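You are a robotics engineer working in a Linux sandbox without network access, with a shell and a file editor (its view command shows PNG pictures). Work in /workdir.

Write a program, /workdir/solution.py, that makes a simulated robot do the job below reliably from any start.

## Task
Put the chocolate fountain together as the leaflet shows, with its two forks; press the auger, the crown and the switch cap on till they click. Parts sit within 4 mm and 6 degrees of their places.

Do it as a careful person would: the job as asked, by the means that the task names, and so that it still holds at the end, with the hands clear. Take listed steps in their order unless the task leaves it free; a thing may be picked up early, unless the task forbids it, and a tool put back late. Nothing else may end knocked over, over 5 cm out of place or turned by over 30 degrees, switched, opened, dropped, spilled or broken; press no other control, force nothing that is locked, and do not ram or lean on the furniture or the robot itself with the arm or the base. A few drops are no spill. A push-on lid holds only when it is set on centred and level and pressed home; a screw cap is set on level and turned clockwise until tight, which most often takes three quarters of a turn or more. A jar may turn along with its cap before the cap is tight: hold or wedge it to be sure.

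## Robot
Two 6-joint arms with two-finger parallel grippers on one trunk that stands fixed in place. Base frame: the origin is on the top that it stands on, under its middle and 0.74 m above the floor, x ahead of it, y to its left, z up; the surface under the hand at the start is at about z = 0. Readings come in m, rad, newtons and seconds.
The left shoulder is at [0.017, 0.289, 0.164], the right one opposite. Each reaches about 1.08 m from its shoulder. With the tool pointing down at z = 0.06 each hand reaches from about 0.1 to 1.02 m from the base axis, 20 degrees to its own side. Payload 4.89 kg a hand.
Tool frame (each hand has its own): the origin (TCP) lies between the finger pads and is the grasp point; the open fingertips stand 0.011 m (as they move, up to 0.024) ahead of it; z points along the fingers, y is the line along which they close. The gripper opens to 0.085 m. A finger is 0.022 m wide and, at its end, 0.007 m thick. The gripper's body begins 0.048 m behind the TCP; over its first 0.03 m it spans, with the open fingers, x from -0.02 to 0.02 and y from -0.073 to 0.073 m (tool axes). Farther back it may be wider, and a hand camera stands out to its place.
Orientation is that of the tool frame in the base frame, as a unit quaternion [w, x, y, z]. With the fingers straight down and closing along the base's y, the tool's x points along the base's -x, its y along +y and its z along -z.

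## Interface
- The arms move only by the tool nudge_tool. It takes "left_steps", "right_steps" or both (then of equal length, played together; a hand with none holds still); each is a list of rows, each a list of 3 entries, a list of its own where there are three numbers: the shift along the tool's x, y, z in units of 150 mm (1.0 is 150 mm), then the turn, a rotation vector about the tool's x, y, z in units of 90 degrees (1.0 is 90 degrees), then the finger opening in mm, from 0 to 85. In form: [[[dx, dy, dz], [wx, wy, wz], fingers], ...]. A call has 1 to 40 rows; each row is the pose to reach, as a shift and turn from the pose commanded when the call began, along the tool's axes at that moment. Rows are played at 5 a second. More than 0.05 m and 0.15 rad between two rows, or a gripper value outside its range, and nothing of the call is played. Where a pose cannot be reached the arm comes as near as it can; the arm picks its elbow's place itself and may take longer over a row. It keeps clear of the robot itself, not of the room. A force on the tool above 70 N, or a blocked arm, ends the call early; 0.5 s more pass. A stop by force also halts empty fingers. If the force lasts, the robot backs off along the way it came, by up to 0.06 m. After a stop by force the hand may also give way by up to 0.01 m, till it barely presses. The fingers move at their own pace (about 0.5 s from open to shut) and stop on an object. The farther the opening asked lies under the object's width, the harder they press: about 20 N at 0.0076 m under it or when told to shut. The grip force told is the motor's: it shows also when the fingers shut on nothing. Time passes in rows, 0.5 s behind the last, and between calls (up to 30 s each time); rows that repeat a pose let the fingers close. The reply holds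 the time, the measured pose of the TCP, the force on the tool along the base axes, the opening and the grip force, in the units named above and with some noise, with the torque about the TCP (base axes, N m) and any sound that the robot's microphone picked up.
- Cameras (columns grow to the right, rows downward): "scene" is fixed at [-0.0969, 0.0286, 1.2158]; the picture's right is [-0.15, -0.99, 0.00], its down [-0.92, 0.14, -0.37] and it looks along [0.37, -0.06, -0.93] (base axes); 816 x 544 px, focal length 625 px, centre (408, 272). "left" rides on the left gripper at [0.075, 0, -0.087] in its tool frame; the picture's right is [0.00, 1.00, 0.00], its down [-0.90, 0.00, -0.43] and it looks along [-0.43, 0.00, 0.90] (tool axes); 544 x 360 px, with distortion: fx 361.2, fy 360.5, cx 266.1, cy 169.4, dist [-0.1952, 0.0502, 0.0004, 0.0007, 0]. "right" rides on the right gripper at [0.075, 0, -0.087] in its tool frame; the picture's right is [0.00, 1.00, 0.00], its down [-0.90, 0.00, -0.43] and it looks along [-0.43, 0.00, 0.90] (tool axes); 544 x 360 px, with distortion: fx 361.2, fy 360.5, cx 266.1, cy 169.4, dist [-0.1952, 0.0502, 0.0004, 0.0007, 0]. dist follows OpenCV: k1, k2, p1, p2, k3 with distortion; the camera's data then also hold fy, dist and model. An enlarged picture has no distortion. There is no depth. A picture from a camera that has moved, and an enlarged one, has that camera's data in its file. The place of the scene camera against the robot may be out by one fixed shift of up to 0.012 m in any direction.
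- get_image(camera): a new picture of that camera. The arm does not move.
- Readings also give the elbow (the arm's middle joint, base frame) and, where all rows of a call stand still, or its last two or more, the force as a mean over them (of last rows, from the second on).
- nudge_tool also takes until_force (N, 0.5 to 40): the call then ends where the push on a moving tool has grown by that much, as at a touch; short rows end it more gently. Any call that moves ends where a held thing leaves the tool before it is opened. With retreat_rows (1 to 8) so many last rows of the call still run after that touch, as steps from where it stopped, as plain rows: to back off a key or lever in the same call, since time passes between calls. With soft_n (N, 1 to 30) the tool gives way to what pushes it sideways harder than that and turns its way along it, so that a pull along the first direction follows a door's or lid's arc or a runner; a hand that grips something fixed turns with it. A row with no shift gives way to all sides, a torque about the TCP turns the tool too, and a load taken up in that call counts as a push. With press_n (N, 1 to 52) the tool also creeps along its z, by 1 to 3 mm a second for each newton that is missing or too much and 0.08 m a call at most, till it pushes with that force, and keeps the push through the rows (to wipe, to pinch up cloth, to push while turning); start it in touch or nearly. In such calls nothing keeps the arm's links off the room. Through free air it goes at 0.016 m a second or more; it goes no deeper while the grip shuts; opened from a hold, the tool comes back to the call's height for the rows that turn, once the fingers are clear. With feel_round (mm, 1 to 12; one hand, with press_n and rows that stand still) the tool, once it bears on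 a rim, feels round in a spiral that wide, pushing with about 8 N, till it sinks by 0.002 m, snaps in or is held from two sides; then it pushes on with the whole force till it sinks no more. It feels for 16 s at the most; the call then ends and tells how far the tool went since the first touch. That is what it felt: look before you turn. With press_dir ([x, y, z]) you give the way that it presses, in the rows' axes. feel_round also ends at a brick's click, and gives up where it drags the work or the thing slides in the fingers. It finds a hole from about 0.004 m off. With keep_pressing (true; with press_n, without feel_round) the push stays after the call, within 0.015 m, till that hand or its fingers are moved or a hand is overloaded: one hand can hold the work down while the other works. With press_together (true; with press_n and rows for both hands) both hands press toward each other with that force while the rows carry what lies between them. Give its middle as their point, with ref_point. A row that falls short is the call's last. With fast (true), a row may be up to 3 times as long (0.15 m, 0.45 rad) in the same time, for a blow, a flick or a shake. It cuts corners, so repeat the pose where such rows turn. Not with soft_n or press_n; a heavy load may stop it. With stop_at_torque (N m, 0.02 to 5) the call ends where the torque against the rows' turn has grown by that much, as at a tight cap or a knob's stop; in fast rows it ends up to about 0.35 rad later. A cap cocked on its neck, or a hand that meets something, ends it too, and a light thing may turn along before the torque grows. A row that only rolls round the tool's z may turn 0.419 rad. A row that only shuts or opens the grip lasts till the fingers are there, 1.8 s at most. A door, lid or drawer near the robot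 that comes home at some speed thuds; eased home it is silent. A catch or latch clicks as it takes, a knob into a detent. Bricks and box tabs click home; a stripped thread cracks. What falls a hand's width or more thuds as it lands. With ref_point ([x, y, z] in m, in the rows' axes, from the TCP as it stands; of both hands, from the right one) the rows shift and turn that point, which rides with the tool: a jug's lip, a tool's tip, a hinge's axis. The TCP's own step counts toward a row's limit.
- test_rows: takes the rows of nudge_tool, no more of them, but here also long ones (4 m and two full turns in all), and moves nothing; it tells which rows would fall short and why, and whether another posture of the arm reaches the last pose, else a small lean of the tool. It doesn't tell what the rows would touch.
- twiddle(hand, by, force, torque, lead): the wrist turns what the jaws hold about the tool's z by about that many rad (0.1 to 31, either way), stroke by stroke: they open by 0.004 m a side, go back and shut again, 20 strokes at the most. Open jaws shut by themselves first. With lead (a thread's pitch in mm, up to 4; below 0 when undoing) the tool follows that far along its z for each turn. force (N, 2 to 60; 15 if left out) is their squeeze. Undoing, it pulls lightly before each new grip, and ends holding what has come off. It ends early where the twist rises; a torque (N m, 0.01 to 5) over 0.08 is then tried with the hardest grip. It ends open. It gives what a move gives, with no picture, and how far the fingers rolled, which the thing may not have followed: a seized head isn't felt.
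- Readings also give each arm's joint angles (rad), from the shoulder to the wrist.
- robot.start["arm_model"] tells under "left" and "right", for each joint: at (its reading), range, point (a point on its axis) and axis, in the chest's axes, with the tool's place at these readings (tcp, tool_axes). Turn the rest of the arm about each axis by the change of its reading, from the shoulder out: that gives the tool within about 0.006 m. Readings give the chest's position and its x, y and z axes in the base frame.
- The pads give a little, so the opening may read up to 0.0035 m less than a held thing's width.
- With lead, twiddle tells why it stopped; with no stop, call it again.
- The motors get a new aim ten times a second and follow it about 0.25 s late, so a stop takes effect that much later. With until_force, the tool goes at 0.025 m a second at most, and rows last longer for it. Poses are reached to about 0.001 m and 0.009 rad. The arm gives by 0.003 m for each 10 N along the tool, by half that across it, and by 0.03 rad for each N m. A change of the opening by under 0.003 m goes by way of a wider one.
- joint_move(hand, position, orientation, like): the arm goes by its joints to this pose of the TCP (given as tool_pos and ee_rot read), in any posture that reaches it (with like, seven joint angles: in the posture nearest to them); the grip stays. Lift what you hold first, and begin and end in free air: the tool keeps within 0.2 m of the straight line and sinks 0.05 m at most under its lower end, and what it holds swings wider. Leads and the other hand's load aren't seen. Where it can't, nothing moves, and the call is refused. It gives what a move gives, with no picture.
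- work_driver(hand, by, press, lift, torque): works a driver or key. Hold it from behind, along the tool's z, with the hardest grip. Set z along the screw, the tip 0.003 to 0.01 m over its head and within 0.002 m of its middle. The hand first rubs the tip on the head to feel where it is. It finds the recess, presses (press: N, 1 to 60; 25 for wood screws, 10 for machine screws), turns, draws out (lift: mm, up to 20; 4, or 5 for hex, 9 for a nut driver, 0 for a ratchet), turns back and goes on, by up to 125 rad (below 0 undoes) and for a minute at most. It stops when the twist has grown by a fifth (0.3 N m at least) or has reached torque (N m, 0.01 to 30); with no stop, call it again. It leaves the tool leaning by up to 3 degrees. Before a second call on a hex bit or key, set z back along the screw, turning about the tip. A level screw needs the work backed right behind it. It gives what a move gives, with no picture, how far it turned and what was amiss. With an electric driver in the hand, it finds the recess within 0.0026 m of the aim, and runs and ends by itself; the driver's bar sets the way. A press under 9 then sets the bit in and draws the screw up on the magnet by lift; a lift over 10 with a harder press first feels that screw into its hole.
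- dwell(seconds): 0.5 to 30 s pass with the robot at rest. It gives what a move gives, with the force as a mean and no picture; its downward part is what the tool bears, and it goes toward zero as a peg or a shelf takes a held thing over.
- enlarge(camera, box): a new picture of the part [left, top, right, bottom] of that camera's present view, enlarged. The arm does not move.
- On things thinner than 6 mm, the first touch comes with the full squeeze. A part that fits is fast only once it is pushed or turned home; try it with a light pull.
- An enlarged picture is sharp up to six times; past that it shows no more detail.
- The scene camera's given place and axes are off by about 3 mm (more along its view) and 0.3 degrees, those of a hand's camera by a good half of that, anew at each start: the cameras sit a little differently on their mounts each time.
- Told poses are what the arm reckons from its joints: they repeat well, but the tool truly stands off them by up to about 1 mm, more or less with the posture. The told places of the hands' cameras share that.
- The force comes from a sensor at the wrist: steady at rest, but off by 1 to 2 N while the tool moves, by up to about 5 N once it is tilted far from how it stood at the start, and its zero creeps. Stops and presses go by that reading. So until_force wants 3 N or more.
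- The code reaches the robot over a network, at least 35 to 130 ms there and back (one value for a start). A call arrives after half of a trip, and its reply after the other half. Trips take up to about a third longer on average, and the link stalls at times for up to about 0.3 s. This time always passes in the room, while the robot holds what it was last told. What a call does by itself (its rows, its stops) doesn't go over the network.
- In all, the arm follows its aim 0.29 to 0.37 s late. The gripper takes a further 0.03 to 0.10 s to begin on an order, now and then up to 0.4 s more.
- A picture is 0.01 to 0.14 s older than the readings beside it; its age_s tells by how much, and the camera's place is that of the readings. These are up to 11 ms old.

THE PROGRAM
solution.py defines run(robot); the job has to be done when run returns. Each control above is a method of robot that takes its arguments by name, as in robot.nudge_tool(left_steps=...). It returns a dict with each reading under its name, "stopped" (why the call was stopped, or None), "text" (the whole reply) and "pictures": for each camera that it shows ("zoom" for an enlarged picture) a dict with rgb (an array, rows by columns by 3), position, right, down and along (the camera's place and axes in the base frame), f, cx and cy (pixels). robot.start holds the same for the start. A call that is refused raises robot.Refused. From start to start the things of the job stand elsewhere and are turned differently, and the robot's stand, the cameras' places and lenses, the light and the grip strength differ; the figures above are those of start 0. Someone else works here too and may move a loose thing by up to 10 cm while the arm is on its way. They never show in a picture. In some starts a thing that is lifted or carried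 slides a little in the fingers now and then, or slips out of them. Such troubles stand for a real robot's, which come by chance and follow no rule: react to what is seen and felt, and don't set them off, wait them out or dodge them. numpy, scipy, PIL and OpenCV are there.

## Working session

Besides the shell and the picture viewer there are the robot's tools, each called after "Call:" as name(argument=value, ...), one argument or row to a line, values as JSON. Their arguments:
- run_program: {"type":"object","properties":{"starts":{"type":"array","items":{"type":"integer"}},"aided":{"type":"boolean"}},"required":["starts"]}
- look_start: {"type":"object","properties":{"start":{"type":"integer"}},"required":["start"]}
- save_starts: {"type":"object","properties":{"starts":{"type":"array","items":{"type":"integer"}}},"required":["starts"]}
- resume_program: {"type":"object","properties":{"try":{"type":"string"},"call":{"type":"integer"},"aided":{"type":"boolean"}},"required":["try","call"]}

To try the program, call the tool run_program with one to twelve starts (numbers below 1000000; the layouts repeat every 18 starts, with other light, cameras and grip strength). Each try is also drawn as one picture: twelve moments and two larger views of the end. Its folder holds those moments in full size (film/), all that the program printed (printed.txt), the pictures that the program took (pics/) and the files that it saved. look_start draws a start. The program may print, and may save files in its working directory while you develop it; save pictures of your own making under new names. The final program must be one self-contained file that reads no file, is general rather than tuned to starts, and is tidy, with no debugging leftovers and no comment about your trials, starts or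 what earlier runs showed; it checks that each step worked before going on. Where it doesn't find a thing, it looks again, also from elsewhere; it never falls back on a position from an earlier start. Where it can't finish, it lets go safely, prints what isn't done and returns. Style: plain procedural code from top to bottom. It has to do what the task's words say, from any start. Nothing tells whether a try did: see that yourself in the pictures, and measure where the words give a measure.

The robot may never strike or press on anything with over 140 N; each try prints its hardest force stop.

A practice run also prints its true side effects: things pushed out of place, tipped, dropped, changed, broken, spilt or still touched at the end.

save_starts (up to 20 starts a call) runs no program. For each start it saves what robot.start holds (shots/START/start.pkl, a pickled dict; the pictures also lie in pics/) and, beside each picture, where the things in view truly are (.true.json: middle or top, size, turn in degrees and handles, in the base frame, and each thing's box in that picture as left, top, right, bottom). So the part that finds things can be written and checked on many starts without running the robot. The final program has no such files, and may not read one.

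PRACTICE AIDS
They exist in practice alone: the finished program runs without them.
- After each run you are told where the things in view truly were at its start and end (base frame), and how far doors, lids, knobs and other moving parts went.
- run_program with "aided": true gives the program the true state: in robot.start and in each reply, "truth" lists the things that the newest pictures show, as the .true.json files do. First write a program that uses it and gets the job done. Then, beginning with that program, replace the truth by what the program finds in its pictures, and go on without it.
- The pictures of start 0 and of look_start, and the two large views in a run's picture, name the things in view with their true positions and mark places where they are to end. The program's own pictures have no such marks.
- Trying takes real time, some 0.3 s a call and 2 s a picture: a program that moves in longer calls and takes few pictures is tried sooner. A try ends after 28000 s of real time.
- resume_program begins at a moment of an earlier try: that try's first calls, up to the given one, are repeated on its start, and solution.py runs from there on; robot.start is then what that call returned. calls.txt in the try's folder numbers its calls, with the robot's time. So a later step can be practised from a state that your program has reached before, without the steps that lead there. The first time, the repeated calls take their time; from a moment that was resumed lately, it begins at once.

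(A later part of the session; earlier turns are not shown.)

```bash
cd /workdir && ls -la . src dev tmp runs | head -150 && cat src/10_shapes.py
```

```text
.:
total 64
drwxr-xr-x  9 agent agent  4096 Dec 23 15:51 .
drwxr-xr-x 22 root  root   4096 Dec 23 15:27 ..
drwxr-xr-x  2 agent agent  4096 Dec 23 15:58 dev
drwxr-xr-x  2 agent agent  4096 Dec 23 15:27 pics
drwxr-xr-x 12 agent agent  4096 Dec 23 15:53 runs
drwxr-xr-x 20 agent agent  4096 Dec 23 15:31 shots
-rw-r--r--  1 agent agent 25335 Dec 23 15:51 solution.py
drwxr-xr-x  2 agent agent  4096 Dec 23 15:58 src
drwxr-xr-x  3 agent agent  4096 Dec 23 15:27 start0
drwxr-xr-x  2 agent agent  4096 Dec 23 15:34 tmp

dev:
total 60
drwxr-xr-x 2 agent agent 4096 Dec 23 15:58 .
drwxr-xr-x 9 agent agent 4096 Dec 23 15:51 ..
-rw-r--r-- 1 agent agent 1112 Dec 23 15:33 e1.py
-rw-r--r-- 1 agent agent 1600 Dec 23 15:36 e2.py
-rw-r--r-- 1 agent agent 1730 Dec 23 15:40 e3.py
-rw-r--r-- 1 agent agent 1125 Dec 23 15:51 e4.py
-rw-r--r-- 1 agent agent 1535 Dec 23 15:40 kin.py
-rw-r--r-- 1 agent agent 2800 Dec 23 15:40 lib0.py
-rw-r--r-- 1 agent agent 4203 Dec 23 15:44 meas.py
-rw-r--r-- 1 agent agent 2358 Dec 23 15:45 meas2.py
-rw-r--r-- 1 agent agent 1815 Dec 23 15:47 meas3.py
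-rw-r--r-- 1 agent agent  832 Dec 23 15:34 mont.py
-rw-r--r-- 1 agent agent 2215 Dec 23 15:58 off.py
-rw-r--r-- 1 agent agent 1011 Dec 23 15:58 t1.py

runs:
total 48
drwxr-xr-x 12 agent agent 4096 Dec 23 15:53 .
drwxr-xr-x  9 agent agent 4096 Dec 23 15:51 ..
drwxr-xr-x  3 agent agent 4096 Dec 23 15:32 002_start2
drwxr-xr-x  4 agent agent 4096 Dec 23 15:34 003_start2
drwxr-xr-x  4 agent agent 4096 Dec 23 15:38 004_start1
drwxr-xr-x  4 agent agent 4096 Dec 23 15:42 005_start1
drwxr-xr-x  4 agent agent 4096 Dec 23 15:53 006_start0
drwxr-xr-x  4 agent agent 4096 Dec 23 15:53 006_start10
drwxr-xr-x  4 agent agent 4096 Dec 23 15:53 006_start4
drwxr-xr-x  4 agent agent 4096 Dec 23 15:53 006_start5
drwxr-xr-x  4 agent agent 4096 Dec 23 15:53 006_start6
drwxr-xr-x  4 agent agent 4096 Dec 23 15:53 006_start9

src:
total 64
drwxr-xr-x 2 agent agent  4096 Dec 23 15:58 .
drwxr-xr-x 9 agent agent  4096 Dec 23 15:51 ..
-rw-r--r-- 1 agent agent  5658 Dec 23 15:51 10_shapes.py
-rw-r--r-- 1 agent agent 11420 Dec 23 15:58 20_robot.py
-rw-r--r-- 1 agent agent  7243 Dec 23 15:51 30_motion.py
-rw-r--r-- 1 agent agent 18739 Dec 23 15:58 40_vision.py
-rw-r--r-- 1 agent agent  5759 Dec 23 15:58 50_find.py

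tmp:
total 17264
drwxr-xr-x 2 agent agent    4096 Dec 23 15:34 .
drwxr-xr-x 9 agent agent    4096 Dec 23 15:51 ..
-rw-r--r-- 1 agent agent 3316526 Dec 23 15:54 a.png
-rw-r--r-- 1 agent agent 1069702 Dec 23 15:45 b.png
-rw-r--r-- 1 agent agent 1694830 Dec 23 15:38 c.png
-rw-r--r-- 1 agent agent 3890802 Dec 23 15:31 m0.png
-rw-r--r-- 1 agent agent 3790553 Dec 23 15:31 m1.png
-rw-r--r-- 1 agent agent 3893104 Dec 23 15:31 m2.png
-rw-r--r-- 1 agent agent     964 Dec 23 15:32 tab.py
"""Puts the chocolate fountain together in the leaflet's order.

The hand cameras find every part by fitting its known outline to the edges in
the pictures.  A collision model of the arms and of what was found picks the
hand, the grasp and the way.  Each part is looked at again before it is taken,
while it is held and after it is let go.
"""
from functools import lru_cache

import cv2
import numpy as np
from scipy.spatial.transform import Rotation

MM = 0.001
UP = np.array([0.0, 0.0, 1.0])
EYE = np.eye(3)
RANDOM = np.random.default_rng(1)


# ---------------------------------------------------------------------------
# Shapes
# ---------------------------------------------------------------------------

def profile(*corners):
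    """Cross-section of a round thing: corners as (radius mm, height mm, how well that rim shows)."""
    return np.array(corners, float) * [MM, MM, 1.0]


def tier_profile(skirt, collar, bore):
    shoulder = collar + 0.6 * (skirt - collar)
    return profile((skirt - 3, 0, 0.3), (skirt, 0.3, 1), (skirt - 0.16 * (skirt - collar), 6.8, 0), (shoulder, 12.6, 0),
                   (collar + 0.3 * (skirt - collar), 16.3, 0), (collar, 18.3, 0.4), (collar, 32, 0.6),
                   (bore, 32, 1), (bore, 13, 1), (collar + 2, 13, 0), (shoulder - 1, 10, 0))


def box(low, high):
    """A convex body is a list of planes (normal, offset)."""
    return np.c_[np.r_[EYE, -EYE], np.r_[high, -np.array(low)]]


PROFILES = {
    "cap": profile((0, 17, 0), (11, 16.3, 0), (13, 14.7, 1), (13, 0, 1), (3.4, 0, 0.4), (3.4, 10, 0), (0, 10, 0)),
    "basin": profile((12.35, 0, 0.5), (62, 0, 0), (71, 7, 0.3), (80, 34, 1), (76, 34, 0.7), (68, 7, 0), (62, 4, 0),
                     (25, 4, 0), (25, 28.5, 0.7), (22.6, 28, 0.5), (22.6, 4, 0), (12.35, 4, 1)),
    "auger": profile((0, 125, 0), (4, 125, 0.7), (4, 102, 0), (11.2, 99, 0.4), (11.2, 15, 0), (11, 13, 0.4),
                     (11, 0, 1), (4.4, 0, 0.3), (4.4, 11, 0), (0, 11, 0)),
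    "tower": profile((12.3, 0, 0.5), (22, 0, 0.5), (22, 42, 1), (19.5, 42, 0), (19.5, 71, 1), (17, 71, 0),
                     (17, 100, 1), (14.5, 100, 0), (14.5, 130, 1.5), (12.3, 130, 2)),
    "large tier": tier_profile(57.5, 24.1, 20.1),
    "middle tier": tier_profile(47.5, 21.7, 17.6),
    "small tier": tier_profile(37.5, 19.2, 15.1),
    "crown": profile((15.1, 0, 0.5), (18.7, 0, 0.4), (18.7, 11, 0.4), (25, 23, 1), (21.9, 23, 0.5), (15.9, 11, 0.5),
                     (6, 11, 1.5), (6, 8, 0.3), (15.1, 8, 0)),
    "fork": profile((0, 120, 0), (4.5, 120, 0), (6, 118, 1), (6, 78, 0), (4.3, 60, 0), (4.3, 50, 0), (1.5, 48, 0),
                    (1.5, 22, 0), (4, 20, 0), (4, 0, 0), (0, 0, 0)),
    "holder": profile((0, 0, 0), (12.7, 0, 1), (12.7, 50, 1), (7, 50, 1), (5.5, 48, 0), (5.5, 1, 0), (0, 1, 0)),
    "motor": profile((0, 13, 0), (62, 13, 0), (63.3, 45, 0.15), (52, 58, 0.15), (11.8, 58, 2), (11.8, 68.2, 2),
                     (10.3, 70, 0), (4, 70, 1), (4, 80, 2), (3, 81, 0), (0, 81, 0)),
    "switch": profile((0, 13, 0), (16, 13.7, 2), (3, 13.8, 0), (3, 23, 1), (2, 24, 0), (0, 24, 0)),
    "sleeve": profile((5.5, 13, 0), (9.5, 13, 0), (9.5, 53, 0), (10.5, 53, 1), (10.5, 63, 1.5), (7.8, 63, 1),
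                      (5.5, 60, 1)),
    "mast": profile((0, 0, 0), (52, 0, 0), (52, 95, 0), (0, 95, 0)),
}
SWITCH_AT = np.array([0.0, 0.105, 0.0])
SLEEVE_AT = {"green fork": np.array([-0.024, -0.1075, 0.0]), "yellow fork": np.array([0.024, -0.1075, 0.0])}
NOWHERE = np.zeros(3)

# The round pieces of each thing, with their offsets in its frame.
PIECES = {name: [(name, NOWHERE)] for name in PROFILES}
PIECES["base"] = [("motor", NOWHERE), ("switch", SWITCH_AT)] + [("sleeve", at) for at in SLEEVE_AT.values()]
for colour in ("green", "yellow"):
    PIECES[colour + " fork"] = PIECES["fork"]
    PIECES[colour + " holder"] = PIECES["holder"]

BOARD_HALF = np.array([0.16, 0.37])
BOARD_TOP = 0.015
LEAFLET_HALF, LEAFLET_DEPTH, LEAFLET_HEIGHT = 0.21, 0.148, 0.263
BODIES = {
    "table": [np.array([[0, 0, 1, 0.0]])],
    "back wall": [np.array([[-1, 0, 0, 0.0]])],
    "side wall": [np.array([[0, -1, 0, 0.0]])],
    "board": [box([*-BOARD_HALF, -0.1], [*BOARD_HALF, BOARD_TOP])],
    "base": [box([-0.07, -0.132, -0.01], [0.07, 0.132, 0.013])],
    "leaflet": [np.r_[box([0, -LEAFLET_HALF, -0.1], [0.2, LEAFLET_HALF, LEAFLET_HEIGHT + 0.003]),
                      [[-0.871, 0, 0.491, 0.003]]]],
    "mast": [box([-0.12, -0.032, 0.085], [0.072, 0.032, 0.12]),
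             np.array([[0.974, 0, 0.226, 0.046], [-0.974, 0, -0.226, -0.004], [0, 1, 0, 0.021], [0, -1, 0, 0.021],
                       [0, 0, -1, -0.1]])],
}


def height(name):
    return PROFILES[PIECES[name][0][0]][:, 1].max()


def radius(name):
    return PROFILES[PIECES[name][0][0]][:, 0].max()


def unit(vectors):
    return vectors / np.maximum(np.linalg.norm(vectors, axis=-1, keepdims=True), 1e-12)


def turn(vector):
    return Rotation.from_rotvec(vector).as_matrix()


def yawed(degrees):
    return turn(np.multiply.outer(np.radians(degrees), UP))


def frame_along(axis):
    """The least turn that brings the vertical onto an axis."""
    pivot = np.cross(UP, axis) + [1e-9, 0, 0]
    return turn(unit(pivot) * np.arccos(np.clip(axis[..., 2:], -1, 1)))


def degrees_between(one, other):
    return np.degrees(np.arccos(np.clip(np.sum(one * other, -1), -1, 1)))


def compose(outer, inner):
    """Poses are (place, rotation matrix); the outer one may be a batch."""
    return outer[0] + outer[1] @ inner[0], outer[1] @ inner[1]


def invert(pose):
    return -pose[1].T @ pose[0], pose[1].T


def middle(name, pose):
    return pose[0] + pose[1][..., 2] * height(name) / 2
```

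```bash
cd /workdir && cat src/20_robot.py src/30_motion.py
```

```text
# ---------------------------------------------------------------------------
# The robot's body and its clearances
# ---------------------------------------------------------------------------

SIDE = {"left": -1.0, "right": 1.0}
OTHER = {"left": "right", "right": "left"}
UPPER_ARM, FOREARM, WRIST_OFFSET, WRIST_LENGTH, TOOL_LENGTH = 0.425, 0.392, 0.134, 0.1, 0.242
JOINT_LOW = np.array([-2.85, -1.55, 0.25, -1.05, 0.35, -2.95])
JOINT_HIGH = np.array([2.85, 1.85, 2.78, 4.65, 2.8, 2.95])
TOOL_DOWN = np.diag([-1.0, 1.0, -1.0])
CAMERA_AT = np.array([0.075, 0.0, -0.087])
CAMERA_AXES = np.array([[0, 1, 0], [-0.9024, 0, -0.4308], [-0.4308, 0, 0.9024]])
WIDE_OPEN = 0.085

ARM_FOOT = {}   # hand: where its first two joint axes meet
NOW = {}        # the latest readings
WORLD = {}      # name: pose of everything that stands somewhere
HELD = {}       # hand: (name, pose in the tool's frame)
ASKED = {}      # hand: the finger opening last asked for
BIAS = {hand: np.zeros(3) for hand in SIDE}     # what each arm's told places are off by, near the fountain


def arm_frames(hand, joints):
    """The arm's plane, its joints' places and the tool's pose, for rows of joint angles."""
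    joints = np.atleast_2d(joints)
    yaw = SIDE[hand] * joints[:, 0]
    ahead = np.stack([np.cos(yaw), np.sin(yaw), 0 * yaw], -1)
    across = np.cross(UP, ahead)
    angles = np.cumsum(np.c_[joints[:, 1:3], np.pi / 2 - joints[:, 3]], axis=1).T[..., None]
    upper, fore, link = np.sin(angles) * ahead + np.cos(angles) * UP
    inward = SIDE[hand] * across
    elbow = ARM_FOOT[hand] + UPPER_ARM * upper
    wrist = elbow + FOREARM * fore
    z = np.cos(joints[:, 4:5]) * inward + np.sin(joints[:, 4:5]) * np.cross(across, link)
    x = -link * np.cos(joints[:, 5:6]) - SIDE[hand] * np.cross(z, link) * np.sin(joints[:, 5:6])
    place = wrist + WRIST_OFFSET * inward + WRIST_LENGTH * link + TOOL_LENGTH * z
    return inward, elbow, wrist, link, (place, np.stack([x, np.cross(z, x), z], -1))


def tool_poses(hand, joints):
    return arm_frames(hand, joints)[-1]


def solve_joints(hand, poses):
    """Joint angles with the elbow up; NaN where a pose is out of reach."""
    side, axes = SIDE[hand], np.reshape(poses[1], (-1, 3, 3))
    x, z = axes[..., 0], axes[..., 2]
    wrist = np.atleast_2d(poses[0]) - TOOL_LENGTH * z - ARM_FOOT[hand]
    with np.errstate(invalid="ignore"):
        yaw = np.arctan2(wrist[:, 1], wrist[:, 0]) - np.arcsin(side * WRIST_OFFSET / np.hypot(*wrist[:, :2].T))
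        ahead = np.stack([np.cos(yaw), np.sin(yaw), 0 * yaw], -1)
        across = np.cross(UP, ahead)
        link = unit(np.cross(z, across))
        wrist = wrist - WRIST_LENGTH * link
        out, up = np.sum(wrist * ahead, -1), wrist[:, 2]
        elbow = np.arccos((out ** 2 + up ** 2 - UPPER_ARM ** 2 - FOREARM ** 2) / (2 * UPPER_ARM * FOREARM))
        shoulder = np.arctan2(out, up) - np.arctan2(FOREARM * np.sin(elbow), UPPER_ARM + FOREARM * np.cos(elbow))
        pitch = shoulder + elbow - np.arctan2(-link[:, 2], np.sum(link * ahead, -1))
        swing = np.arccos(side * np.sum(z * across, -1))
        roll = np.arctan2(-side * np.sum(x * np.cross(z, link), -1), -np.sum(x * link, -1))
        joints = np.stack([side * yaw, shoulder, elbow, pitch, swing, roll], -1)
        joints[~np.all((joints > JOINT_LOW) & (joints < JOINT_HIGH), axis=1)] = np.nan
    return joints


def joints_now(hand):
    return np.delete(NOW[hand + "_joint angles"], 2)


def tool_now(hand):
    return NOW[hand + "_tool_pos"] + BIAS[hand], Rotation.from_quat(np.roll(NOW[hand + "_ee_rot"], -1)).as_matrix()


def tip_reach(opening):
    """How far the fingertips stand ahead of the TCP."""
    return np.sqrt(0.0575 ** 2 - (opening / 2 - 0.0057) ** 2) - 0.0331


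def finger_balls(opening):
    """The finger on the tool's +y side, as balls (x, y, z, radius) in mm."""
    face, tip = opening / 2 / MM, tip_reach(opening) / MM
    joint, pivot = np.array([face + 7.5, tip - 44.5]), np.array([13.2, -77.5])
    swing = 0.57 - np.arcsin((joint[0] - pivot[0]) / 57.5)
    crank = np.array([30.6, -83.5]) + 30 * np.array([np.cos(swing), np.sin(swing)])
    balls = [(x, face + 3.75, tip - 3.75 - 6 * k, 3.75) for x in (-7.3, 0, 7.3) for k in range(6)]
    balls += [(x, face + y, tip, 0) for x in (-11, -5.5, 0, 5.5, 11) for y in (0, 7.5)]
    balls += [(x, face, tip - z, 0) for x in (-11, 11) for z in (6, 12, 18)]
    balls += [(x, face + 9.5, tip - 10 - 8 * k, 4.7) for x in (-6, 6) for k in range(4)]
    balls += [(x, *at, 6) for x in (-13.5, -4.5, 4.5, 13.5) for at in np.linspace(joint, pivot, 7)]
    balls += [(x, *at, 8.5) for x in (-10, 0, 10) for at in np.linspace(joint + [15, -5], crank, 5)]
    return np.array(balls) * MM


@lru_cache(None)
def hand_balls(opening):
    balls = [(x, y, z, r) for x in (-7, 7) for y, z, r in ((-14, -59, 12), (0, -58, 12), (14, -59, 12),
                                                         (-26, -75, 14), (26, -75, 14))]
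    balls += [(27 * np.cos(a), 27 * np.sin(a), -102, 11) for a in np.arange(8) * np.pi / 4]
    balls += [(0, 0, -128, 39), (0, 0, -160, 41), (0, 0, -195, 41), (-40, 0, -88, 20), (-40, 0, -104, 20),
              (77, 0, -92, 21), (52, 0, -105, 12)]
    finger = finger_balls(opening)
    return np.r_[finger, finger * [1, -1, 1, 1], np.array(balls) * MM]


@lru_cache(None)
def part_balls(name):
    """Points on the outside of a part, in its own frame."""
    corners = PROFILES[PIECES[name][0][0]][:, :2]
    points = []
    for start, end in zip(corners, np.roll(corners, -1, 0)):
        for r, z in np.linspace(start, end, 1 + int(np.linalg.norm(end - start) / 0.02), endpoint=False):
            if r >= 0.6 * corners[:, 0].max() or z in (0, corners[:, 1].max()):
                angles = np.linspace(0, 2 * np.pi, 6 + int(r / 0.003), endpoint=False)
                points += [(r * np.cos(a), r * np.sin(a), z, 0) for a in angles]
    return np.array(points)


def placed(balls, poses):
    """Balls carried to each of a batch of poses."""
    centres = np.reshape(poses[0], (-1, 1, 3)) + balls[:, :3] @ np.reshape(poses[1], (-1, 3, 3)).transpose(0, 2, 1)
    return np.concatenate([centres, np.broadcast_to(balls[:, 3:], (*centres.shape[:2], 1))], -1)


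def arm_balls(hand, joints):
    """The links, from the foot (balls 0-2) by the shoulder (3-13) and the elbow (14-23) to the wrist."""
    inward, elbow, wrist, link, (_, axes) = arm_frames(hand, joints)
    foot = ARM_FOOT[hand] + 0 * elbow
    knuckle = wrist + WRIST_OFFSET * inward
    balls = [(foot - drop * UP, size) for drop, size in ((0.14, 0.077), (0.07, 0.064), (0, 0.064))]
    balls += [(foot + offset * inward, 0.062) for offset in (0.07, 0.12, 0.155)]
    balls += [(foot + share * (elbow - foot) + 0.138 * inward, 0.052) for share in np.linspace(0.11, 0.89, 8)]
    balls += [(elbow + offset * inward, 0.062) for offset in (0.15, 0.08, 0.015)]
    balls += [(elbow + share * (wrist - elbow) + 0.007 * inward, 0.043) for share in np.linspace(0.15, 0.88, 7)]
    balls += [(wrist + offset * inward, 0.045) for offset in (-0.01, 0.06, WRIST_OFFSET)]
    balls += [(knuckle + offset * link, 0.045) for offset in (-0.025, 0.05, WRIST_LENGTH)]
    balls += [(knuckle + WRIST_LENGTH * link - 0.025 * axes[..., 2], 0.045)]
    return np.stack([np.c_[centre, np.full(len(centre), size)] for centre, size in balls], 1)


def hull_balls(hand, joints, load=None):
    """A few large balls round the hand and its load, for keeping off the robot itself."""
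    balls = np.array([(0, 0, -190, 42), (0, 0, -150, 42), (0, 0, -110, 52), (77, 0, -92, 23), (-40, 0, -95, 25),
                      (0, 50, -72, 28), (0, -50, -72, 28), (0, 50, -38, 26), (0, -50, -38, 26), (0, 0, -60, 30),
                      (0, 42, 0, 20), (0, -42, 0, 20), (0, 0, 5, 25)]) * MM
    if load:
        balls = np.r_[balls, placed(part_balls(load[0])[::3], load[1])[0]]
    return placed(balls, tool_poses(hand, joints))


def ball_gap(one, other):
    gaps = np.linalg.norm(one[:, :, None, :3] - other[:, None, :, :3], axis=-1)
    return (gaps - one[:, :, None, 3] - other[:, None, :, 3]).min((1, 2))


@lru_cache(None)
def distance_table(piece):
    """Signed distance to a profile, over radius and height, in cells of a quarter millimetre."""
    corners = PROFILES[piece][:, :2]
    cells = (np.r_[corners, corners[:1]] + [0, 0.02]) / 0.00025
    inside = np.zeros(tuple(int(size) + 80 for size in cells.max(0)[::-1]), np.uint8)
    cv2.fillPoly(inside, [np.round(cells).astype(np.int32)], 1)
    outward, inward = (cv2.distanceTransform(mask, cv2.DIST_L2, cv2.DIST_MASK_PRECISE) for mask in (1 - inside, inside))
    return (outward - inward) * 0.00025


def distance_to(name, pose, points):
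    local = (points - pose[0]) @ pose[1]
    nearest = np.full(points.shape[:-1], 9.0)
    for planes in BODIES.get(name, ()):
        nearest = np.minimum(nearest, (local @ planes[:, :3].T - planes[:, 3]).max(-1))
    for piece, offset in PIECES.get(name, ()):
        table = distance_table(piece)
        out = np.hypot(local[..., 0] - offset[0], local[..., 1] - offset[1]) / 0.00025
        up = (local[..., 2] + 0.02) / 0.00025
        column, row = np.minimum(out, table.shape[1] - 1), np.clip(up, 0, table.shape[0] - 1)
        beyond = np.hypot(out - column, up - row) * 0.00025
        nearest = np.minimum(nearest, table[(row + 0.5).astype(int), (column + 0.5).astype(int)] + 0.9 * beyond)
    return nearest


def gap_to(things, balls, enough=0.05):
    """The least gap between each set of balls and the things, up to what is enough."""
    gaps = np.full(len(balls), enough)
    centres = balls[..., :3].mean(1)
    reach = (np.linalg.norm(balls[..., :3] - centres[:, None], axis=-1) + balls[..., 3]).max(1)
    for name, pose in things.items():
        near = np.flatnonzero(distance_to(name, pose, centres) - reach < gaps)
        gap = distance_to(name, pose, balls[near, :, :3]) - balls[near, :, 3]
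        gaps[near] = np.minimum(gaps[near], gap.min(1))
    return gaps


def world_without(*names):
    return {name: pose for name, pose in WORLD.items() if name not in names}


def gap_between_arms(hand, joints, other_joints, load=None):
    other = OTHER[hand]
    return ball_gap(np.concatenate([arm_balls(hand, joints), hull_balls(hand, joints, load)], 1),
                    np.concatenate([arm_balls(other, other_joints), hull_balls(other, other_joints, HELD.get(other))], 1))


def arm_gap(hand, joints, load=None):
    """How far the arm's links stay from the room, and its hand from its own links and the mast."""
    links, hull = arm_balls(hand, joints), hull_balls(hand, joints, load)
    own = np.minimum(ball_gap(hull, links[:, :22]), ball_gap(links[:, 24:], links[:, :14]))
    own = np.minimum(own, ball_gap(hull, arm_balls(OTHER[hand], joints_now(OTHER[hand]))[:, :3]))
    return np.minimum(np.minimum(own, gap_to({"mast": WORLD["mast"]}, hull)), gap_to(WORLD, links[:, 3:]))


def free_gap(hand, joints):
    """The least gap of the whole arm, with its load, to everything else."""
    load = HELD.get(hand)
    balls = hand_balls(round(ASKED[hand], 3))
    if load:
        balls = np.r_[hand_balls(round(NOW[hand + "_opening"], 3)), placed(part_balls(load[0]), load[1])[0]]
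    gaps = np.minimum(gap_to(WORLD, placed(balls, tool_poses(hand, joints))), arm_gap(hand, joints, load) - 0.005)
    return np.minimum(gaps, gap_between_arms(hand, joints, joints_now(OTHER[hand]), load) - 0.015)


# ---------------------------------------------------------------------------
# Moving
# ---------------------------------------------------------------------------

TRAVEL_GAP = 0.02


def rows_to(hand, poses):
    place, axes = tool_now(hand)
    shifts = (poses[0] - place) @ axes / 0.15
    turns = Rotation.from_matrix(axes.T @ poses[1]).as_rotvec() / (np.pi / 2)
    return [[shift.tolist(), spin.tolist(), ASKED[hand] / MM] for shift, spin in zip(shifts, turns)]


def play(robot, hand, poses, **options):
    """Moves through the poses; tells why it was stopped, if it was."""
    heard = ""
    for first in range(0, len(poses[0]), 40):
        rows = rows_to(hand, (poses[0][first:first + 40], poses[1][first:first + 40]))
        NOW.update(robot.nudge_tool(**{hand + "_steps": rows}, **options))
        heard += NOW["text"]
        if NOW["stopped"]:
            break
    NOW["text"] = heard
    return NOW["stopped"]


def line(start, end, step):
    """Poses from one to the other, without the first."""
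    spin = Rotation.from_matrix(end[1] @ start[1].T).as_rotvec()
    count = int(np.ceil(max(np.linalg.norm(end[0] - start[0]), 0.3 * np.linalg.norm(spin), 1e-6) / step))
    shares = np.arange(1, count + 1)[:, None] / count
    return start[0] + shares * (end[0] - start[0]), turn(shares * spin) @ start[1]


def joined(*paths):
    return np.concatenate([path[0] for path in paths]), np.concatenate([path[1] for path in paths])


def picked(poses, index):
    return poses[0][index], poses[1][index]


def slide(robot, hand, goal, step=0.015, **options):
    path = line(tool_now(hand), goal, step)
    return play(robot, hand, joined(path, picked(path, [-1])), **options)


def settle(robot, hand, goal):
    """Goes to a near pose and takes out what is left of the error."""
    for _ in range(3):
        stopped = slide(robot, hand, goal)
        place, axes = tool_now(hand)
        if stopped or (np.linalg.norm(place - goal[0]) < 0.3 * MM and np.abs(axes - goal[1]).max() < 0.003):
            break
    return stopped


def set_fingers(robot, hand, opening):
    ASKED[hand] = float(np.clip(opening, 0, WIDE_OPEN))
    NOW.update(robot.nudge_tool(**{hand + "_steps": [[[0, 0, 0], [0, 0, 0], ASKED[hand] / MM]] * 3}))


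def joint_line(hand, corners):
    """Joint angles along straight legs between corners, about a centimetre of the hand apart."""
    legs = [corners[0][None]]
    for start, end in zip(corners, corners[1:]):
        count = 1 + int(np.abs(end - start) @ [60, 60, 45, 25, 25, 12])
        legs.append(np.linspace(start, end, count + 1)[1:])
    return np.concatenate(legs)


def raised(hand, joints, rise):
    place, axes = tool_poses(hand, joints)
    return solve_joints(hand, (place + rise * UP, axes))[0]


def ways(hand, start, goal):
    """Lists of corners worth trying, the low and short ones first."""
    yield [start, goal]
    low, high = tool_poses(hand, [start, goal])[0][:, 2]
    for level in np.arange(min(low, high) + 0.03, 0.5, 0.035):
        over_start, over_goal = raised(hand, start, max(level - low, 0)), raised(hand, goal, max(level - high, 0))
        yield [start, over_start, over_goal, goal]
    for spread in np.linspace(0.15, 0.6, 60):
        over_start, over_goal = (raised(hand, end, RANDOM.uniform(0, 0.15)) for end in (start, goal))
        between = (over_start + over_goal) / 2 + RANDOM.normal(0, spread, 6) * [0.6, 0.6, 0.6, 0.8, 0.8, 1]
        yield [start, over_start, np.clip(between, JOINT_LOW, JOINT_HIGH), over_goal, goal]


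def find_way(hand, goal):
    """A clear way; close to its ends it may be as tight as they are."""
    start = joints_now(hand)
    end_gaps = free_gap(hand, np.array([start, goal])) - 0.002
    for corners in ways(hand, start, goal):
        if not np.all(np.isfinite(corners)):
            continue
        way = joint_line(hand, corners)
        places = tool_poses(hand, way)[0]
        from_ends = np.linalg.norm(places[:, None] - places[[0, -1]], axis=-1)
        wanted = np.minimum((end_gaps + 0.15 * from_ends).min(1), TRAVEL_GAP)
        if all(np.all(free_gap(hand, way[part]) >= wanted[part]) for part in (slice(3, None, 6), slice(None))):
            yield way


def paced(hand, way, step):
    """Rows along a way, gathering speed at its start and easing off at its end."""
    places, axes = tool_poses(hand, way)
    spins = Rotation.from_matrix(axes[1:] @ axes[:-1].transpose(0, 2, 1)).magnitude()
    length = np.r_[0, np.cumsum(np.maximum(np.linalg.norm(np.diff(places, axis=0), axis=1), 0.32 * spins) + 1e-6)]
    count = int(length[-1] / step) + 3
    speeds = np.minimum(1, 0.4 * np.minimum(np.arange(1, count + 1), np.arange(count, 0, -1)))
    marks = np.r_[np.cumsum(speeds) / speeds.sum(), 1] * length[-1]
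    return tool_poses(hand, np.stack([np.interp(marks, length, angles) for angles in way.T], -1))


def reachable(robot, hand, poses):
    """Asks the robot whether it would follow these poses."""
    some = np.unique(np.linspace(0, len(poses[0]) - 1, 40).round().astype(int))
    try:
        return "fall short" not in robot.test_rows(**{hand + "_steps": rows_to(hand, picked(poses, some))})["text"]
    except robot.Refused:
        return False


def parking_places(hand):
    """Folded postures, turned to various sides."""
    places = np.array([[SIDE[hand] * np.radians(yaw), shoulder, elbow, shoulder + elbow, np.pi / 2, 0]
                       for shoulder, elbow in ((-0.55, 1.75), (-0.8, 1.6), (-0.35, 1.0))
                       for yaw in -SIDE[hand] * np.array([0, 20, 45, 75, -20, -45])])
    return places[arm_gap(hand, places, HELD.get(hand)) > 0.03]


def best_parking(hand, postures, load=None):
    """Where the other arm leaves room for these postures (None if it can stay), and how much."""
    staying = gap_between_arms(hand, postures, joints_now(OTHER[hand]), load).min()
    if staying > 0.07:
        return None, staying
    places = parking_places(OTHER[hand])
    gaps = np.array([gap_between_arms(hand, postures, place, load).min() for place in places])
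    best = np.argmax(np.minimum(gaps, 0.15) - 0.001 * np.arange(len(gaps)))
    return (places[best], gaps[best]) if gaps[best] > staying + 0.01 else (None, staying)


def make_way(robot, hand, postures, load=None):
    place, _ = best_parking(hand, postures, load)
    if place is not None and not follow(robot, OTHER[hand], place):
        follow(robot, hand, parking_places(hand)[0])
        follow(robot, OTHER[hand], place)


def follow(robot, hand, goal, then=None):
    """Takes a clear way to these joint angles, provided that the poses `then` can be reached from there."""
    for _, way in zip(range(3), find_way(hand, goal)):
        poses = paced(hand, way, 0.03 if hand in HELD else 0.042)
        if reachable(robot, hand, poses if then is None else joined(poses, then)):
            stopped = play(robot, hand, poses)
            return not stopped and np.linalg.norm(tool_now(hand)[0] - poses[0][-1]) < 0.005
    return False


def travel(robot, hand, goal, then=None):
    """Moves the other arm aside if need be, and goes to these joint angles."""
    make_way(robot, hand, joint_line(hand, [joints_now(hand), goal])[::-4], HELD.get(hand))
    return follow(robot, hand, goal, then)
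```

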